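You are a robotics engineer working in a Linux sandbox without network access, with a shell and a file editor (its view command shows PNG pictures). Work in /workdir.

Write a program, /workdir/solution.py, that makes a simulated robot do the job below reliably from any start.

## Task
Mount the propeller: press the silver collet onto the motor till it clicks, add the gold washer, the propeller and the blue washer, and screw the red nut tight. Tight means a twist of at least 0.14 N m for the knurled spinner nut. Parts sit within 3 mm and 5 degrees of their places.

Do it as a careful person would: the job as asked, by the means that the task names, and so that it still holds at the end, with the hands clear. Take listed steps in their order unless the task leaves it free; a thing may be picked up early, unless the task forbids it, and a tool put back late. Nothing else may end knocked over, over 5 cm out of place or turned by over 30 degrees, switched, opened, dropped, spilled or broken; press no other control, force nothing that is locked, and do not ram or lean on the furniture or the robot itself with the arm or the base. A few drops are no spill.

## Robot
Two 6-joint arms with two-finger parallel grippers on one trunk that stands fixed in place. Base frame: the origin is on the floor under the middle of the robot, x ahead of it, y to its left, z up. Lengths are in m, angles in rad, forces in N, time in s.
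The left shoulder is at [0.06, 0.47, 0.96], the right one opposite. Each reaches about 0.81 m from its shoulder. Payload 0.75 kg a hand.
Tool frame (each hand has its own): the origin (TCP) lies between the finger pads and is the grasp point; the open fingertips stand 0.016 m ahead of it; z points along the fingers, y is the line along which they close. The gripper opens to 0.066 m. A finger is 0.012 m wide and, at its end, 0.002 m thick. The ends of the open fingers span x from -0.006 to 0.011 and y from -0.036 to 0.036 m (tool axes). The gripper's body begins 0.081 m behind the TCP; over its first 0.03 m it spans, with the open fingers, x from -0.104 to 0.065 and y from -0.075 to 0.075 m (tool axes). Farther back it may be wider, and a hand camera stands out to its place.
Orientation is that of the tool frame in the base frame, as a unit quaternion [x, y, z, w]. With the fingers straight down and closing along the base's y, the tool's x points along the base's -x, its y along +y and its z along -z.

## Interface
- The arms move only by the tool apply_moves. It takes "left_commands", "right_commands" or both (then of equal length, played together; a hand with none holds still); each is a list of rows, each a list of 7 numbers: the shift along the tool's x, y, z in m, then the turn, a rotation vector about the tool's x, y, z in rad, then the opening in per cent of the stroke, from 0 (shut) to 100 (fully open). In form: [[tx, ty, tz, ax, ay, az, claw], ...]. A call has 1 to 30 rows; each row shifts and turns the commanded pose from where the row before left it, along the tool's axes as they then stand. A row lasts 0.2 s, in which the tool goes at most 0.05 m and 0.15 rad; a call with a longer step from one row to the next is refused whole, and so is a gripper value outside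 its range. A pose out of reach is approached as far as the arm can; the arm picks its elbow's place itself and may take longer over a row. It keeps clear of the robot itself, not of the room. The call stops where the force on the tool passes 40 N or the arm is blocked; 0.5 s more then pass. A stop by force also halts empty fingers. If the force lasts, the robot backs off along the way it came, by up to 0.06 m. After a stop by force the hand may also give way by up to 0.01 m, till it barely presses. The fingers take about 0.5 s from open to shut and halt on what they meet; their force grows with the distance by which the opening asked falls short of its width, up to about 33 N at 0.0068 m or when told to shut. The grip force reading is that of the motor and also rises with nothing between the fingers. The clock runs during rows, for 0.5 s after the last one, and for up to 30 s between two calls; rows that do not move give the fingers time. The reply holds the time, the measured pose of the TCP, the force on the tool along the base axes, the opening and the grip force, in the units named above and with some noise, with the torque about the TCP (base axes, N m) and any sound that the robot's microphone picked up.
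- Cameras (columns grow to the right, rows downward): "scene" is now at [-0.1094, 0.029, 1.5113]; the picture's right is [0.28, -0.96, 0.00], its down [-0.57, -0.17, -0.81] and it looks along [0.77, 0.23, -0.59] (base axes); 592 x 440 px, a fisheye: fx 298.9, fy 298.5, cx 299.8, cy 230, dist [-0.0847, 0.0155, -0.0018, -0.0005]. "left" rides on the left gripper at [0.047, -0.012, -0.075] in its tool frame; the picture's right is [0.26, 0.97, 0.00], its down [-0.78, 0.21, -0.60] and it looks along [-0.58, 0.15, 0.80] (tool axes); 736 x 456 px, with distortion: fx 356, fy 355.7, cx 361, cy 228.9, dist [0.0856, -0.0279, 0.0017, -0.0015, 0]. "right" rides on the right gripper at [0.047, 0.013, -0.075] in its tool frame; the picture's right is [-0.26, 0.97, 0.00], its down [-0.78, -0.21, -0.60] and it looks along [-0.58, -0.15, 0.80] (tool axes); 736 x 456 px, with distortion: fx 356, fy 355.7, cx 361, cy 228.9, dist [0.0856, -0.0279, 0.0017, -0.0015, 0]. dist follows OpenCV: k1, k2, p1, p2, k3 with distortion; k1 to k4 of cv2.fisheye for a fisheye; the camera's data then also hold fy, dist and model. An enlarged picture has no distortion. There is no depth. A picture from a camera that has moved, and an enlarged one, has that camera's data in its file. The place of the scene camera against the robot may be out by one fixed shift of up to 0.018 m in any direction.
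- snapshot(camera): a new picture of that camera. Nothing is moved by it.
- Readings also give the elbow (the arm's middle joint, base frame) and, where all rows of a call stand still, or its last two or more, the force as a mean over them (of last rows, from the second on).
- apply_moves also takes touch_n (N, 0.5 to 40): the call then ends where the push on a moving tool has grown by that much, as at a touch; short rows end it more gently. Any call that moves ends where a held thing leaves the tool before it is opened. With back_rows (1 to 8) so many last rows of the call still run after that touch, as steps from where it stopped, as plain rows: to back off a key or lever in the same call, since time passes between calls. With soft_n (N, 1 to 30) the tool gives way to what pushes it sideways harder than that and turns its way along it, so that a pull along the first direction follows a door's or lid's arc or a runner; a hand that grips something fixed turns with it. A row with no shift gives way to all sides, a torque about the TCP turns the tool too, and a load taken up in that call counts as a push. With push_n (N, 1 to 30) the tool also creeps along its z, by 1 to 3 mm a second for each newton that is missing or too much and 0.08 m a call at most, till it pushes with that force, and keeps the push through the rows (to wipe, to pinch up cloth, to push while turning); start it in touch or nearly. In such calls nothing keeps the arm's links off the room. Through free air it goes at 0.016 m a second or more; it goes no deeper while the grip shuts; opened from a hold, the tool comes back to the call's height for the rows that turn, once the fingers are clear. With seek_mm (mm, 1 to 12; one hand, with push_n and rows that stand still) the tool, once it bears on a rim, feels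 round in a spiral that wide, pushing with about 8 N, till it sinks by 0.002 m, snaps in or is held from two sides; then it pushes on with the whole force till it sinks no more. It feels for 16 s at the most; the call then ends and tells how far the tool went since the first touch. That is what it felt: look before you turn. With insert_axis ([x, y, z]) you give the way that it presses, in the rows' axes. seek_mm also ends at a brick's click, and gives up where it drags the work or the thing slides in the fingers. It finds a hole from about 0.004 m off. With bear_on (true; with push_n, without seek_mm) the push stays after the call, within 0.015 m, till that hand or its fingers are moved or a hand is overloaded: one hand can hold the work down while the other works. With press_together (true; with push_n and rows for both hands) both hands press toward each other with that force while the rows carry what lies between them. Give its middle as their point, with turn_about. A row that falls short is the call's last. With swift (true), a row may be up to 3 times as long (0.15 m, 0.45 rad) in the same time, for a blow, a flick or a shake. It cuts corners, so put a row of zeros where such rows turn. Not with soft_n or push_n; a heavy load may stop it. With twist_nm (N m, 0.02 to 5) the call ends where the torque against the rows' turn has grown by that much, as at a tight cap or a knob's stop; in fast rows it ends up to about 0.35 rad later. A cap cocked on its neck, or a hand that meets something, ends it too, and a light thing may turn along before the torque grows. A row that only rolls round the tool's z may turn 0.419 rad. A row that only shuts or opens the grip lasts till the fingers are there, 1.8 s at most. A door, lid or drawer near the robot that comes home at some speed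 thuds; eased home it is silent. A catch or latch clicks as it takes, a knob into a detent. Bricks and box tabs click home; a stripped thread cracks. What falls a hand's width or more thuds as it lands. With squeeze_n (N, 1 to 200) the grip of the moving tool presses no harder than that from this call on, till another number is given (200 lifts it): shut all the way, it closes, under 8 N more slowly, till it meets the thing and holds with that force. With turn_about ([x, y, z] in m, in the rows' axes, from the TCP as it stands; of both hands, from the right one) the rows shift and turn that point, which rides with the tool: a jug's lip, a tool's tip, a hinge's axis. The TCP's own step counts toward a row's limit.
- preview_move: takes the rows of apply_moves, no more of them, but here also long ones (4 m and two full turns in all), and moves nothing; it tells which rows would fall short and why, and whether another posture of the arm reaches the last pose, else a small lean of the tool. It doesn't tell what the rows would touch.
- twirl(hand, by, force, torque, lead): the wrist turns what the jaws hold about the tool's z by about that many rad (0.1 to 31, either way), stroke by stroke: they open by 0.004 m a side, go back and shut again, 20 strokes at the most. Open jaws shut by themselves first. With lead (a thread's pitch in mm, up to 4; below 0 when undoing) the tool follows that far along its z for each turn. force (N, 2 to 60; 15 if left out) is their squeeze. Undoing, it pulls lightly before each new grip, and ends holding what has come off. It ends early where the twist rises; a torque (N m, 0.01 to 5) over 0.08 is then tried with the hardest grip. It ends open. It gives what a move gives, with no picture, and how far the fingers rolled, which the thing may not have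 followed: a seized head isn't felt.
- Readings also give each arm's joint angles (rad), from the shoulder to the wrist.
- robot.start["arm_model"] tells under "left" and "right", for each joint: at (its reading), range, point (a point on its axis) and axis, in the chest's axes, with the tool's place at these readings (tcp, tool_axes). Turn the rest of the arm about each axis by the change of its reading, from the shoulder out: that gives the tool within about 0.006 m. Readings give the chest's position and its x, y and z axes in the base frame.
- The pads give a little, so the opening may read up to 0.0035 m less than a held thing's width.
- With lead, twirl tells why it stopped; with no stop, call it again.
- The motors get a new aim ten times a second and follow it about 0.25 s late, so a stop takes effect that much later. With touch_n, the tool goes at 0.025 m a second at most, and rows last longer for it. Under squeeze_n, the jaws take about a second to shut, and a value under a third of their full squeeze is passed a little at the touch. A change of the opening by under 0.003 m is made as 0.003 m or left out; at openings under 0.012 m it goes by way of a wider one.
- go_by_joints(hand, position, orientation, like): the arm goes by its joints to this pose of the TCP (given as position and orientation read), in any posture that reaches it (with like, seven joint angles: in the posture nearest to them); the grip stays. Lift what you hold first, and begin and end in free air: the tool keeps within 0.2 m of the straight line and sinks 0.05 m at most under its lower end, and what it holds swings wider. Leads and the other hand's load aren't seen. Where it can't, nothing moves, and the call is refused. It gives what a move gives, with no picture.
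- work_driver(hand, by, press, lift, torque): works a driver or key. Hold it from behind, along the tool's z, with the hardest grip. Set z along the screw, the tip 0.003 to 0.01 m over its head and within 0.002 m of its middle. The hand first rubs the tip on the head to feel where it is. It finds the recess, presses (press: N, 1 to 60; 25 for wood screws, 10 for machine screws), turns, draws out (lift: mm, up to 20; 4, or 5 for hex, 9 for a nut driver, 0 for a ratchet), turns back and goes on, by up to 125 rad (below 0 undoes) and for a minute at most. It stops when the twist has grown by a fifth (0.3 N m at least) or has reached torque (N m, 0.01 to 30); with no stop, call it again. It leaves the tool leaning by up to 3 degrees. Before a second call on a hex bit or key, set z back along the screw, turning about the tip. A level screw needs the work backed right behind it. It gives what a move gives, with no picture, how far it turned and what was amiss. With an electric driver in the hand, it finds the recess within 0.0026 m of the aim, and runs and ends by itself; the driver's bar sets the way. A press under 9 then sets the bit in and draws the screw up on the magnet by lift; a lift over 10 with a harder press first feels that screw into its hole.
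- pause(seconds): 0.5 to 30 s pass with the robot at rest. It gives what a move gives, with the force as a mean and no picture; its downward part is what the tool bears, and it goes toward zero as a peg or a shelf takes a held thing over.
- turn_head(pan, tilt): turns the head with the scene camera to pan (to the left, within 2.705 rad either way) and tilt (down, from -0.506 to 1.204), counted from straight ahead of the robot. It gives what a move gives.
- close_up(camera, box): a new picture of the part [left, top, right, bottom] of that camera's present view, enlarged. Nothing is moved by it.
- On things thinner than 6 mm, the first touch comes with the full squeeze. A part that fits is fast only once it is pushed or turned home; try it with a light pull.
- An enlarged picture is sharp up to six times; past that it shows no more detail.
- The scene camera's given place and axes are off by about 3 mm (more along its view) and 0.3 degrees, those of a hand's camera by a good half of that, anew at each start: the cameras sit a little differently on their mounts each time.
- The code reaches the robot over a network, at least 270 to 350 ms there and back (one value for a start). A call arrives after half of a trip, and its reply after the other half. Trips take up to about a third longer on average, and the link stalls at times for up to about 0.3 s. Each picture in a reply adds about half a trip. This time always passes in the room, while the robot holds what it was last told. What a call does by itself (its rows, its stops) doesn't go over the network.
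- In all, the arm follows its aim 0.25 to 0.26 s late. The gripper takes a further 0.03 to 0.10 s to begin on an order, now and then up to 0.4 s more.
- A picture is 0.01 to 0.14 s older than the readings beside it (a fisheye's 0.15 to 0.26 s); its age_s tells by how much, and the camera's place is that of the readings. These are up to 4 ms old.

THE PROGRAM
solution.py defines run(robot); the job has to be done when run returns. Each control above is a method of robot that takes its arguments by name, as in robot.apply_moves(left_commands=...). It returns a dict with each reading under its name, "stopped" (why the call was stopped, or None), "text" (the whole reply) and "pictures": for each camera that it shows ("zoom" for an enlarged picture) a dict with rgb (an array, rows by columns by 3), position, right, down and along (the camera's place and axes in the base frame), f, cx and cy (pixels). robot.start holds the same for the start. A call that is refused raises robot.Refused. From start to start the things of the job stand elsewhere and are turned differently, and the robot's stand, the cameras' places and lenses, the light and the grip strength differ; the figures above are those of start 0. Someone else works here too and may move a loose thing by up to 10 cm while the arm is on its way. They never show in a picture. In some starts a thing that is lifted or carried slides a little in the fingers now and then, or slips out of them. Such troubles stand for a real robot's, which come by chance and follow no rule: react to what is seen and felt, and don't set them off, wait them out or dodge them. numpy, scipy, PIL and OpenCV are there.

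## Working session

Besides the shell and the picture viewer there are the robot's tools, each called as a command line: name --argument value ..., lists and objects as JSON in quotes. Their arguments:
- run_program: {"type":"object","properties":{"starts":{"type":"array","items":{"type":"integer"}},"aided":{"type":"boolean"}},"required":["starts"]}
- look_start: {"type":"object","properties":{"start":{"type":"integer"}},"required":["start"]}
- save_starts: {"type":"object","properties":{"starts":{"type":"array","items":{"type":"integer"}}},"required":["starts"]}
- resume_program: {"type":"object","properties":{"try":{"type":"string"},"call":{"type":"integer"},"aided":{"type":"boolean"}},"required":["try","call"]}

Start 0 reads:
clock: 0.0
left_position: [0.2966, 0.1929, 1.1322]
left_orientation: [0.001, 1.0, 0.005, -0.005]
left_ft_force: [1.1, -0.2, 0.8]
left_wrist_torque: [0.0, 0.01, 0.02]
left_gripper_width: 0.0659
left_finger_force: 0.1
left_joint angles: [0.864, 0.059, 0.0, 1.255, 0.002, 1.843, 0.86]
left_elbow: [0.1099, 0.4109, 1.2561]
right_position: [0.2818, -0.0638, 1.1316]
right_orientation: [-0.002, 1.0, -0.007, -0.003]
right_ft_force: [0.1, -1.3, -0.1]
right_wrist_torque: [0.01, -0.02, -0.02]
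right_gripper_width: 0.0659
right_finger_force: 0.0
right_joint angles: [1.072, 0.524, 0.0, 0.557, 0.0, 2.079, 1.066]
right_elbow: [0.1569, -0.293, 1.19]
chest position: [-0.0, 0.0, 0.96]
chest axes: [[1.0, -0.0002, 0.0], [0.0002, 1.0, 0.0], [0.0, 0.0, 1.0]]
head pan, tilt: [0.288, 0.634]
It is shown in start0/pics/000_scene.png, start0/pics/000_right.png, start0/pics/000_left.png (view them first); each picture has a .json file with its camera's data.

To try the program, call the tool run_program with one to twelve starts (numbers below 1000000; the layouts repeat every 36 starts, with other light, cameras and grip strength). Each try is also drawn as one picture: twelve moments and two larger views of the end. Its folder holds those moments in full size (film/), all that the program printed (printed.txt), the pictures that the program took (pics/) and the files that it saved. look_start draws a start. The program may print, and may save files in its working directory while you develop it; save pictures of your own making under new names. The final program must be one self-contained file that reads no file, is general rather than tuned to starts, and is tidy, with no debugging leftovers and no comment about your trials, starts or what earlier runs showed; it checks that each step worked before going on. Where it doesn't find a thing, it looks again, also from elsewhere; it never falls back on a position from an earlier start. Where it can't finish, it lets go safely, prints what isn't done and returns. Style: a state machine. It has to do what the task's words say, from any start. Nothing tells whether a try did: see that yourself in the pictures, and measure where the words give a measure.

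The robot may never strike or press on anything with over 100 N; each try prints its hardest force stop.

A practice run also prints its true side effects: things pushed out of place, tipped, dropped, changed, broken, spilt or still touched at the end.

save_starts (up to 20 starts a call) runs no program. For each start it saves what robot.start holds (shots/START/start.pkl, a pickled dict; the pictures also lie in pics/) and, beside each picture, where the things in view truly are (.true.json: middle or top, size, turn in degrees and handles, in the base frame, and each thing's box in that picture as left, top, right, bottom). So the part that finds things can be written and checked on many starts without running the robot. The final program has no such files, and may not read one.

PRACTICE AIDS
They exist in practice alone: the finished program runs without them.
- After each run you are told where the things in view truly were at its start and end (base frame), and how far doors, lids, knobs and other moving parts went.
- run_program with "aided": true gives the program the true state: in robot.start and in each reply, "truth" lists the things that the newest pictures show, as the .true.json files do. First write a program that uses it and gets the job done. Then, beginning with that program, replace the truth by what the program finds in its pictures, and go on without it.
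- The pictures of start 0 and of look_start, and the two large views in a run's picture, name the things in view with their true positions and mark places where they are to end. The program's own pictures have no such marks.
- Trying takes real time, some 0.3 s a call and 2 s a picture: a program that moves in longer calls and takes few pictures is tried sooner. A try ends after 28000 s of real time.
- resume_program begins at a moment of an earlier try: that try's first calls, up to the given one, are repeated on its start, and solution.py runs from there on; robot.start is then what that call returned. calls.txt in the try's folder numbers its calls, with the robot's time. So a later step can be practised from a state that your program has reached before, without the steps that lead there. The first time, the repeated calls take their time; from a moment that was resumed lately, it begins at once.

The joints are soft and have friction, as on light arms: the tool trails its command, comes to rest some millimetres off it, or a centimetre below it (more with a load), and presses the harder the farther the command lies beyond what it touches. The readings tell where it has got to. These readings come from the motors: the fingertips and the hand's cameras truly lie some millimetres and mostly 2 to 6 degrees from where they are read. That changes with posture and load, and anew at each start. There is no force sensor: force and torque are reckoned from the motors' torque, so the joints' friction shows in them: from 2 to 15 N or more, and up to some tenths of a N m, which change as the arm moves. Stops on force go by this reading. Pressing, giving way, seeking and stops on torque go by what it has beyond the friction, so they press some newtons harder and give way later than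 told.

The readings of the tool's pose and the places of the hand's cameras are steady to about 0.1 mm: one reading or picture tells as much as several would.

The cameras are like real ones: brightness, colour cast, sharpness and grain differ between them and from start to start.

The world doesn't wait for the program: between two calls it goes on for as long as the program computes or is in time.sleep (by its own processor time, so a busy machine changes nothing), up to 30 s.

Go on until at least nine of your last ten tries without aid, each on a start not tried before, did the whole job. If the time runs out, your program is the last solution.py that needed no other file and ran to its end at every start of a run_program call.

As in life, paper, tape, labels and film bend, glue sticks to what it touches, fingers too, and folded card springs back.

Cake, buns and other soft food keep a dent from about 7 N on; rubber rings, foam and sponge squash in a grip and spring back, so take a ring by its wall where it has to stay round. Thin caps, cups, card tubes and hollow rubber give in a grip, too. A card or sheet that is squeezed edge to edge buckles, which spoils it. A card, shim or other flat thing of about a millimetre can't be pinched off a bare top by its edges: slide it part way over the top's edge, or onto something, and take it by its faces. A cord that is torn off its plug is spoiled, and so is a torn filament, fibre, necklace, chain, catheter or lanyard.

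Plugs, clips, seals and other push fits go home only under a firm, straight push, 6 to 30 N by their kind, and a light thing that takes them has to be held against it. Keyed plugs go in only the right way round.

```bash
cd /workdir; ls -laR . | head -50; cat start0/pics/*.json; nproc; free -g; python3 -c "import numpy, scipy, cv2, PIL; print(numpy.__version__, scipy.__version__, cv2.__version__, PIL.__version__)"; python3 --version
```

```text
.:
total 16
drwxr-xr-x  4 agent agent 4096 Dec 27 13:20 .
drwxr-xr-x 22 root  root  4096 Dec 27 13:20 ..
drwxr-xr-x  2 agent agent 4096 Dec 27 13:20 pics
drwxr-xr-x  3 agent agent 4096 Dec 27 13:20 start0

./pics:
total 8
drwxr-xr-x 2 agent agent 4096 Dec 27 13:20 .
drwxr-xr-x 4 agent agent 4096 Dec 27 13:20 ..

./start0:
total 12
drwxr-xr-x 3 agent agent 4096 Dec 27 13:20 .
drwxr-xr-x 4 agent agent 4096 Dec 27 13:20 ..
drwxr-xr-x 2 agent agent 4096 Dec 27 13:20 pics

./start0/pics:
total 1212
drwxr-xr-x 2 agent agent   4096 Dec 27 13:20 .
drwxr-xr-x 3 agent agent   4096 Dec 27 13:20 ..
-rw-r--r-- 1 agent agent    276 Jan  1  1970 000_left.json
-rw-r--r-- 1 agent agent 375995 Jan  1  1970 000_left.png
-rw-r--r-- 1 agent agent    278 Jan  1  1970 000_right.json
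-rw-r--r-- 1 agent agent 445950 Jan  1  1970 000_right.png
-rw-r--r-- 1 agent agent    276 Jan  1  1970 000_scene.json
-rw-r--r-- 1 agent agent 395345 Jan  1  1970 000_scene.png
{"position": [0.2503, 0.1807, 1.2079], "right": [-0.2554, 0.9667, 0.0127], "down": [0.7824, 0.199, 0.5902], "along": [0.5681, 0.1606, -0.8072], "f": 356.0, "cx": 361.0, "cy": 228.9, "fy": 355.7, "dist": [0.0856, -0.0279, 0.0017, -0.0015, 0], "model": "radial", "age_s": 0.031}{"position": [0.2351, -0.0504, 1.2079], "right": [0.251, 0.9679, -0.0164], "down": [0.7817, -0.1927, 0.5931], "along": [0.5709, -0.1616, -0.8049], "f": 356.0, "cx": 361.0, "cy": 228.9, "fy": 355.7, "dist": [0.0856, -0.0279, 0.0017, -0.0015, 0], "model": "radial", "age_s": 0.05}{"position": [-0.1094, 0.029, 1.5113], "right": [0.2845, -0.9587, 0.0], "down": [-0.5672, -0.1683, -0.8062], "along": [0.7729, 0.2294, -0.5916], "f": 298.9, "cx": 299.8, "cy": 230.0, "fy": 298.5, "dist": [-0.0847, 0.0155, -0.0018, -0.0005], "model": "fisheye", "age_s": 0.211}2
               total        used        free      shared  buff/cache   available
Mem:               3           0           3           0           0           3
Swap:              0           0           0
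2.3.5 1.16.1 4.12.0 12.3.0
Python 3.13.15
```

View /workdir/start0/pics/000_scene.png

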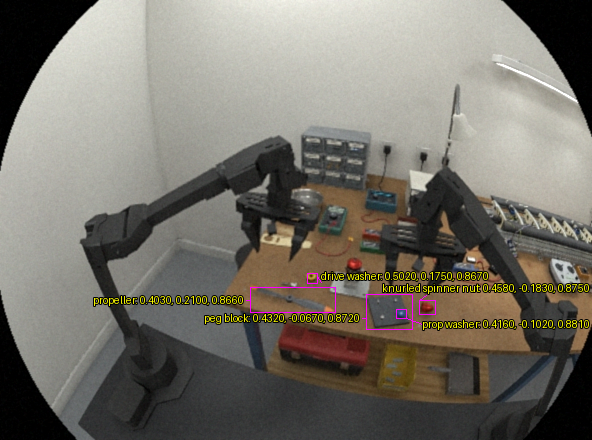

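View /workdir/start0/pics/000_right.png

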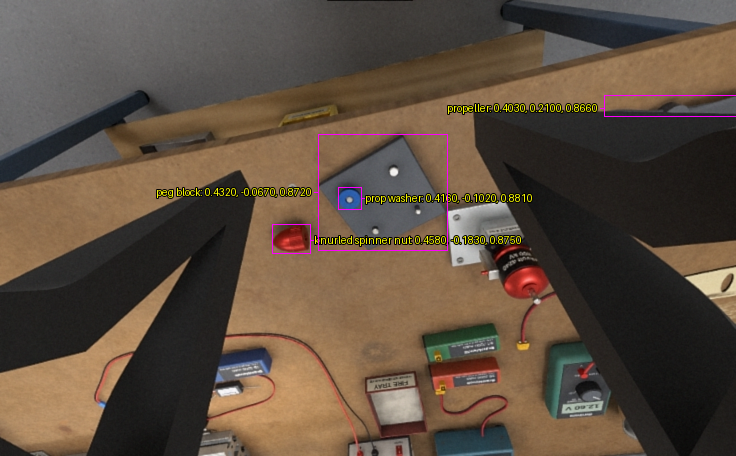

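View /workdir/start0/pics/000_left.png

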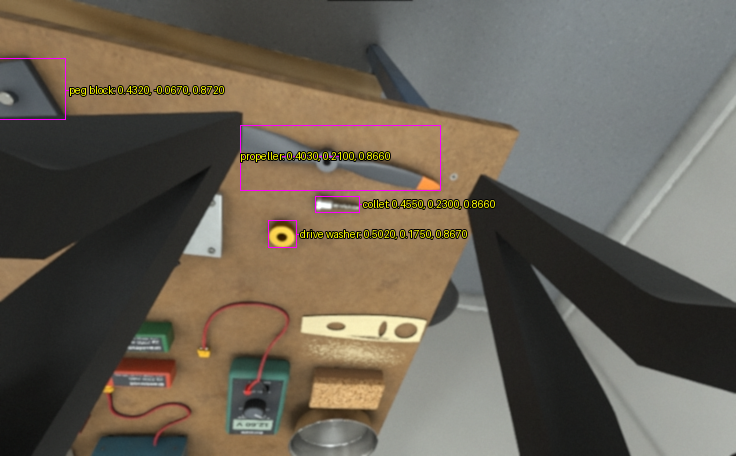

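save_starts --starts '[0,1,2,3,4,5,6,7,8,9,10,11,12,13,14,15,16,17,18,19]'

```text
shots/0: start.pkl, pics/000_scene.true.json, pics/000_right.true.json, pics/000_left.true.json
shots/1: start.pkl, pics/000_scene.true.json, pics/000_right.true.json, pics/000_left.true.json
shots/2: start.pkl, pics/000_scene.true.json, pics/000_right.true.json, pics/000_left.true.json
shots/3: start.pkl, pics/000_scene.true.json, pics/000_right.true.json, pics/000_left.true.json
shots/4: start.pkl, pics/000_scene.true.json, pics/000_right.true.json, pics/000_left.true.json
shots/5: start.pkl, pics/000_scene.true.json, pics/000_right.true.json, pics/000_left.true.json
shots/6: start.pkl, pics/000_scene.true.json, pics/000_right.true.json, pics/000_left.true.json
shots/7: start.pkl, pics/000_scene.true.json, pics/000_right.true.json, pics/000_left.true.json
shots/8: start.pkl, pics/000_scene.true.json, pics/000_right.true.json, pics/000_left.true.json
shots/9: start.pkl, pics/000_scene.true.json, pics/000_right.true.json, pics/000_left.true.json
shots/10: start.pkl, pics/000_scene.true.json, pics/000_right.true.json, pics/000_left.true.json
shots/11: start.pkl, pics/000_scene.true.json, pics/000_right.true.json, pics/000_left.true.json
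shots/12: start.pkl, pics/000_scene.true.json, pics/000_right.true.json, pics/000_left.true.json
shots/13: start.pkl, pics/000_scene.true.json, pics/000_right.true.json, pics/000_left.true.json
shots/14: start.pkl, pics/000_scene.true.json, pics/000_right.true.json, pics/000_left.true.json
shots/15: start.pkl, pics/000_scene.true.json, pics/000_right.true.json, pics/000_left.true.json
shots/16: start.pkl, pics/000_scene.true.json, pics/000_right.true.json, pics/000_left.true.json
shots/17: start.pkl, pics/000_scene.true.json, pics/000_right.true.json, pics/000_left.true.json
shots/18: start.pkl, pics/000_scene.true.json, pics/000_right.true.json, pics/000_left.true.json
shots/19: start.pkl, pics/000_scene.true.json, pics/000_right.true.json, pics/000_left.true.json
```

look_start --start 1

```text
clock: 0.0
left_position: [0.3047, 0.1798, 1.1323]
left_orientation: [0.001, 1.0, 0.006, -0.004]
left_ft_force: [0.4, 0.3, 0.5]
left_wrist_torque: [-0.01, 0.01, 0.02]
left_gripper_width: 0.066
left_finger_force: 0.2
left_joint angles: [0.871, 0.115, 0.0, 1.182, 0.0, 1.859, 0.867]
left_elbow: [0.1201, 0.398, 1.2511]
right_position: [0.2729, -0.0953, 1.1322]
right_orientation: [-0.002, 1.0, -0.007, -0.003]
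right_ft_force: [0.2, 0.1, 0.4]
right_wrist_torque: [-0.01, 0.0, -0.04]
right_gripper_width: 0.066
right_finger_force: 0.0
right_joint angles: [1.054, 0.332, 0.0, 0.873, 0.0, 1.953, 1.051]
right_elbow: [0.1359, -0.336, 1.2241]
chest position: [-0.0001, 0.0, 0.9599]
chest axes: [[1.0, 0.0, 0.0], [0.0, 1.0, 0.0], [0.0, 0.0, 1.0]]
head pan, tilt: [0.105, 1.031]
pictures: runs/002_start1/pics/000_scene.png, runs/002_start1/pics/000_right.png, runs/002_start1/pics/000_left.png
```

save_starts --starts '[20,21,22,23,24,25,26,27,28,29,30,31,32,33,34,35]'

```text
shots/20: start.pkl, pics/000_scene.true.json, pics/000_right.true.json, pics/000_left.true.json
shots/21: start.pkl, pics/000_scene.true.json, pics/000_right.true.json, pics/000_left.true.json
shots/22: start.pkl, pics/000_scene.true.json, pics/000_right.true.json, pics/000_left.true.json
shots/23: start.pkl, pics/000_scene.true.json, pics/000_right.true.json, pics/000_left.true.json
shots/24: start.pkl, pics/000_scene.true.json, pics/000_right.true.json, pics/000_left.true.json
shots/25: start.pkl, pics/000_scene.true.json, pics/000_right.true.json, pics/000_left.true.json
shots/26: start.pkl, pics/000_scene.true.json, pics/000_right.true.json, pics/000_left.true.json
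shots/27: start.pkl, pics/000_scene.true.json, pics/000_right.true.json, pics/000_left.true.json
shots/28: start.pkl, pics/000_scene.true.json, pics/000_right.true.json, pics/000_left.true.json
shots/29: start.pkl, pics/000_scene.true.json, pics/000_right.true.json, pics/000_left.true.json
shots/30: start.pkl, pics/000_scene.true.json, pics/000_right.true.json, pics/000_left.true.json
shots/31: start.pkl, pics/000_scene.true.json, pics/000_right.true.json, pics/000_left.true.json
shots/32: start.pkl, pics/000_scene.true.json, pics/000_right.true.json, pics/000_left.true.json
shots/33: start.pkl, pics/000_scene.true.json, pics/000_right.true.json, pics/000_left.true.json
shots/34: start.pkl, pics/000_scene.true.json, pics/000_right.true.json, pics/000_left.true.json
shots/35: start.pkl, pics/000_scene.true.json, pics/000_right.true.json, pics/000_left.true.json
```

```bash
cd /workdir; ls shots/0 shots/0/pics; cat shots/0/pics/*.true.json; python3 -c "
import pickle
d=pickle.load(open('shots/0/start.pkl','rb'))
for k,v in d.items():
    if k=='pictures':
        for c,p in v.items(): print(c,{a:(b if a!='rgb' else b.shape) for a,b in p.items()})
    else: print(k,':',v)
"
```

```text
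shots/0:
pics
start.pkl

shots/0/pics:
000_left.json
000_left.png
000_left.true.json
000_right.json
000_right.png
000_right.true.json
000_scene.json
000_scene.png
000_scene.true.json
{"time_s": 0.0, "things": [{"name": "drive washer", "centre": [0.502, 0.175, 0.867], "size": [0.028, 0.028, 0.013], "yaw": 157.0, "tilt": 0, "foot_top_z": [0.86, 0.873], "box": [268, 220, 296, 247]}, {"name": "propeller", "centre": [0.403, 0.21, 0.866], "size": [0.254, 0.024, 0.012], "yaw": -94.0, "tilt": 0, "foot_top_z": [0.86, 0.872], "box": [240, 125, 440, 190]}, {"name": "prop washer", "centre": [0.416, -0.102, 0.881], "size": [0.024, 0.024, 0.005], "yaw": -70.0, "tilt": 0, "foot_top_z": [0.879, 0.884]}, {"name": "collet", "centre": [0.455, 0.23, 0.866], "size": [0.017, 0.017, 0.048], "yaw": 167.0, "tilt": 96, "foot_top_z": [0.853, 0.879], "box": [315, 196, 359, 212]}, {"name": "knurled spinner nut", "centre": [0.458, -0.183, 0.875], "size": [0.03, 0.03, 0.039], "yaw": -91.0, "tilt": 90, "foot_top_z": [0.86, 0.89]}, {"name": "peg block", "centre": [0.432, -0.067, 0.872], "size": [0.104, 0.104, 0.025], "yaw": -70.0, "tilt": 0, "foot_top_z": [0.86, 0.885], "box": [-24, 58, 65, 119]}]}{"time_s": 0.0, "things": [{"name": "drive washer", "centre": [0.502, 0.175, 0.867], "size": [0.028, 0.028, 0.013], "yaw": 157.0, "tilt": 0, "foot_top_z": [0.86, 0.873]}, {"name": "propeller", "centre": [0.403, 0.21, 0.866], "size": [0.254, 0.024, 0.012], "yaw": -94.0, "tilt": 0, "foot_top_z": [0.86, 0.872], "box": [604, 95, 742, 116]}, {"name": "prop washer", "centre": [0.416, -0.102, 0.881], "size": [0.024, 0.024, 0.005], "yaw": -70.0, "tilt": 0, "foot_top_z": [0.879, 0.884], "box": [338, 187, 361, 209]}, {"name": "collet", "centre": [0.455, 0.23, 0.866], "size": [0.017, 0.017, 0.048], "yaw": 167.0, "tilt":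 96, "foot_top_z": [0.853, 0.879]}, {"name": "knurled spinner nut", "centre": [0.458, -0.183, 0.875], "size": [0.03, 0.03, 0.039], "yaw": -91.0, "tilt": 90, "foot_top_z": [0.86, 0.89], "box": [272, 224, 310, 253]}, {"name": "peg block", "centre": [0.432, -0.067, 0.872], "size": [0.104, 0.104, 0.025], "yaw": -70.0, "tilt": 0, "foot_top_z": [0.86, 0.885], "box": [318, 134, 447, 250]}]}{"time_s": 0.0, "things": [{"name": "drive washer", "centre": [0.502, 0.175, 0.867], "size": [0.028, 0.028, 0.013], "yaw": 157.0, "tilt": 0, "foot_top_z": [0.86, 0.873], "box": [307, 273, 317, 283]}, {"name": "propeller", "centre": [0.403, 0.21, 0.866], "size": [0.254, 0.024, 0.012], "yaw": -94.0, "tilt": 0, "foot_top_z": [0.86, 0.872], "box": [250, 287, 335, 312]}, {"name": "prop washer", "centre": [0.416, -0.102, 0.881], "size": [0.024, 0.024, 0.005], "yaw": -70.0, "tilt": 0, "foot_top_z": [0.879, 0.884], "box": [396, 309, 406, 318]}, {"name": "collet", "centre": [0.455, 0.23, 0.866], "size": [0.017, 0.017, 0.048], "yaw": 167.0, "tilt": 96, "foot_top_z": [0.853, 0.879]}, {"name": "knurled spinner nut", "centre": [0.458, -0.183, 0.875], "size": [0.03, 0.03, 0.039], "yaw": -91.0, "tilt": 90, "foot_top_z": [0.86, 0.89], "box": [419, 300, 435, 314]}, {"name": "peg block", "centre": [0.432, -0.067, 0.872], "size": [0.104, 0.104, 0.025], "yaw": -70.0, "tilt": 0, "foot_top_z": [0.86, 0.885], "box": [366, 294, 412, 329]}]}stopped : None
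text : clock: 0.0
left_position: [0.2966, 0.1929, 1.1322]
left_orientation: [0.001, 1.0, 0.005, -0.005]
left_ft_force: [1.1, -0.2, 0.8]
left_wrist_torque: [0.0, 0.01, 0.02]
left_gripper_width: 0.0659
left_finger_force: 0.1
left_joint angles: [0.864, 0.059, 0.0, 1.255, 0.002, 1.843, 0.86]
left_elbow: [0.1099, 0.4109, 1.2561]
right_position: [0.2818, -0.0638, 1.1316]
right_orientation: [-0.002, 1.0, -0.007, -0.003]
right_ft_force: [0.1, -1.3, -0.1]
right_wrist_torque: [0.01, -0.02, -0.02]
right_gripper_width: 0.0659
right_finger_force: 0.0
right_joint angles: [1.072, 0.524, 0.0, 0.557, 0.0, 2.079, 1.066]
right_elbow: [0.1569, -0.293, 1.19]
chest position: [-0.0, 0.0, 0.96]
chest axes: [[1.0, -0.0002, 0.0], [0.0002, 1.0, 0.0], [0.0, 0.0, 1.0]]
head pan, tilt: [0.288, 0.634]
clock : 0.0
left_position : [0.2966, 0.1929, 1.1322]
left_orientation : [0.001, 1.0, 0.005, -0.005]
left_ft_force : [1.1, -0.2, 0.8]
left_wrist_torque : [0.0, 0.01, 0.02]
left_gripper_width : 0.0659
left_finger_force : 0.1
left_joint angles : [0.864, 0.059, 0.0, 1.255, 0.002, 1.843, 0.86]
left_elbow : [0.1099, 0.4109, 1.2561]
right_position : [0.2818, -0.0638, 1.1316]
right_orientation : [-0.002, 1.0, -0.007, -0.003]
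right_ft_force : [0.1, -1.3, -0.1]
right_wrist_torque : [0.01, -0.02, -0.02]
right_gripper_width : 0.0659
right_finger_force : 0.0
right_joint angles : [1.072, 0.524, 0.0, 0.557, 0.0, 2.079, 1.066]
right_elbow : [0.1569, -0.293, 1.19]
chest position : [-0.0, 0.0, 0.96]
chest axes : [[1.0, -0.0002, 0.0], [0.0002, 1.0, 0.0], [0.0, 0.0, 1.0]]
head pan, tilt : [0.288, 0.634]
scene {'position': array([-0.1094,  0.029 ,  1.5113]), 'right': array([ 0.2845, -0.9587,  0.    ]), 'down': array([-0.5672, -0.1683, -0.8062]), 'along': array([ 0.7729,  0.2294, -0.5916]), 'f': 298.9, 'cx': 299.8, 'cy': 230.0, 'fy': 298.5, 'dist': array([-0.0847,  0.0155, -0.0018, -0.0005]), 'model': 'fisheye', 'age_s': 0.211, 'rgb': (440, 592, 3)}
right {'position': array([ 0.2351, -0.0504,  1.2079]), 'right': array([ 0.251 ,  0.9679, -0.0164]), 'down': array([ 0.7817, -0.1927,  0.5931]), 'along': array([ 0.5709, -0.1616, -0.8049]), 'f': 356.0, 'cx': 361.0, 'cy': 228.9, 'fy': 355.7, 'dist': array([ 0.0856, -0.0279,  0.0017, -0.0015,  0.    ]), 'model': 'radial', 'age_s': 0.05, 'rgb': (456, 736, 3)}
left {'position': array([0.2503, 0.1807, 1.2079]), 'right': array([-0.2554,  0.9667,  0.0127]), 'down': array([0.7824, 0.199 , 0.5902]), 'along': array([ 0.5681,  0.1606, -0.8072]), 'f': 356.0, 'cx': 361.0, 'cy': 228.9, 'fy': 355.7, 'dist': array([ 0.0856, -0.0279,  0.0017, -0.0015,  0.    ]), 'model': 'radial', 'age_s': 0.031, 'rgb': (456, 736, 3)}
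arm_model : {'left': {'at': [0.86324, 0.05882, 0.0, 1.25524, 0.00192, 1.84254, 0.86132], 'range': [[-3.05433, 3.05433], [-1.81514, 1.22173], [0.0, 0.0], [0.03491, 3.10669], [-3.05433, 3.05433], [-1.8326, 2.19911], [-3.05433, 3.05433]], 'point': [[0.06, 0.47, -0.048], [0.06, 0.47, 0.0], [0.06, 0.47, 0.0], [0.1101, 0.4114, 0.296], [0.2358, 0.2644, 0.3467], [0.2987, 0.1909, 0.3721], [0.2975, 0.1919, 0.2674]], 'axis': [[0.0, 0.0, -1.0], [0.76, 0.6499, 0.0], [0.0, 0.0, 0.0], [0.76, 0.6499, 0.0], [-0.6286, 0.7351, -0.2539], [0.7603, 0.6495, -0.0018], [0.0112, -0.0102, 0.9999]], 'slides': [False, False, False, False, False, False, False], 'tcp': [0.2965, 0.1929, 0.1724], 'tool_axes': [[-0.9999, 0.0017, 0.0104], [0.0018, 0.9999, 0.0102], [-0.0104, 0.0102, -0.9999]]}, 'right': {'at': [1.07076, 0.52412, 0.0, 0.55624, 0.00052, 2.07781, 1.06657], 'range': [[-3.05433, 3.05433], [-1.81514, 1.22173], [0.0, 0.0], [0.03491, 3.10669], [-3.05433, 3.05433], [-1.8326, 2.19911], [-3.05433, 3.05433]], 'point': [[0.06, -0.47, -0.0481], [0.06, -0.47, 0.0], [0.06, -0.47, 0.0], [0.1567, -0.293, 0.2299], [0.2413, -0.1381, 0.3241], [0.2836, -0.0607, 0.3712], [0.2827, -0.0622, 0.2664]], 'axis': [[0.0, 0.0, 1.0], [-0.8776, 0.4794, 0.0], [0.0, 0.0, 0.0], [-0.8776, 0.4794, 0.0], [0.4229, 0.7742, 0.4709], [-0.8777, 0.4792, 0.0005], [-0.0085, -0.0145, -0.9999]], 'slides': [False, False, False, False, False, False, False], 'tcp': [0.282, -0.0636, 0.1715], 'tool_axes': [[-1.0, -0.0037, 0.0077], [-0.0038, 0.9999, -0.0145], [-0.0077, -0.0145, -0.9999]]}}
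```

```bash
cd /workdir; cat > tab.py <<'E'
import json,pickle,glob
for s in range(36):
    th={}
    for c in ['scene','left','right']:
        for t in json.load(open(f'shots/{s}/pics/000_{c}.true.json'))['things']: th[t['name']]=t
    d=pickle.load(open(f'shots/{s}/start.pkl','rb'))
    print('---',s,d['left_position'],d['right_position'],d['head pan, tilt'],d['pictures']['scene']['position'], d['chest position'])
    for n,t in sorted(th.items()): print('   ',n.ljust(22),t['centre'],t['size'],t['yaw'],t['tilt'],t['foot_top_z'])
E
python3 tab.py
```

```text
--- 0 [0.2966, 0.1929, 1.1322] [0.2818, -0.0638, 1.1316] [0.288, 0.634] [-0.1094  0.029   1.5113] [-0.0, 0.0, 0.96]
    collet                 [0.455, 0.23, 0.866] [0.017, 0.017, 0.048] 167.0 96 [0.853, 0.879]
    drive washer           [0.502, 0.175, 0.867] [0.028, 0.028, 0.013] 157.0 0 [0.86, 0.873]
    knurled spinner nut    [0.458, -0.183, 0.875] [0.03, 0.03, 0.039] -91.0 90 [0.86, 0.89]
    peg block              [0.432, -0.067, 0.872] [0.104, 0.104, 0.025] -70.0 0 [0.86, 0.885]
    prop washer            [0.416, -0.102, 0.881] [0.024, 0.024, 0.005] -70.0 0 [0.879, 0.884]
    propeller              [0.403, 0.21, 0.866] [0.254, 0.024, 0.012] -94.0 0 [0.86, 0.872]
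--- 1 [0.3047, 0.1798, 1.1323] [0.2729, -0.0953, 1.1322] [0.105, 1.031] [-0.1304  0.008   1.4752] [-0.0001, 0.0, 0.9599]
    collet                 [0.491, -0.128, 0.866] [0.017, 0.017, 0.048] -92.0 96 [0.853, 0.879]
    drive washer           [0.416, 0.204, 0.869] [0.028, 0.028, 0.013] 25.0 11 [0.86, 0.879]
    knurled spinner nut    [0.372, -0.036, 0.875] [0.03, 0.03, 0.039] -49.0 90 [0.86, 0.89]Traceback (most recent call last):
  File "/workdir/tab.py", line 8, in <module>
    for n,t in sorted(th.items()): print('   ',n.ljust(22),t['centre'],t['size'],t['yaw'],t['tilt'],t['foot_top_z'])
                                                                       ~^^^^^^^^
KeyError: 'size'
```

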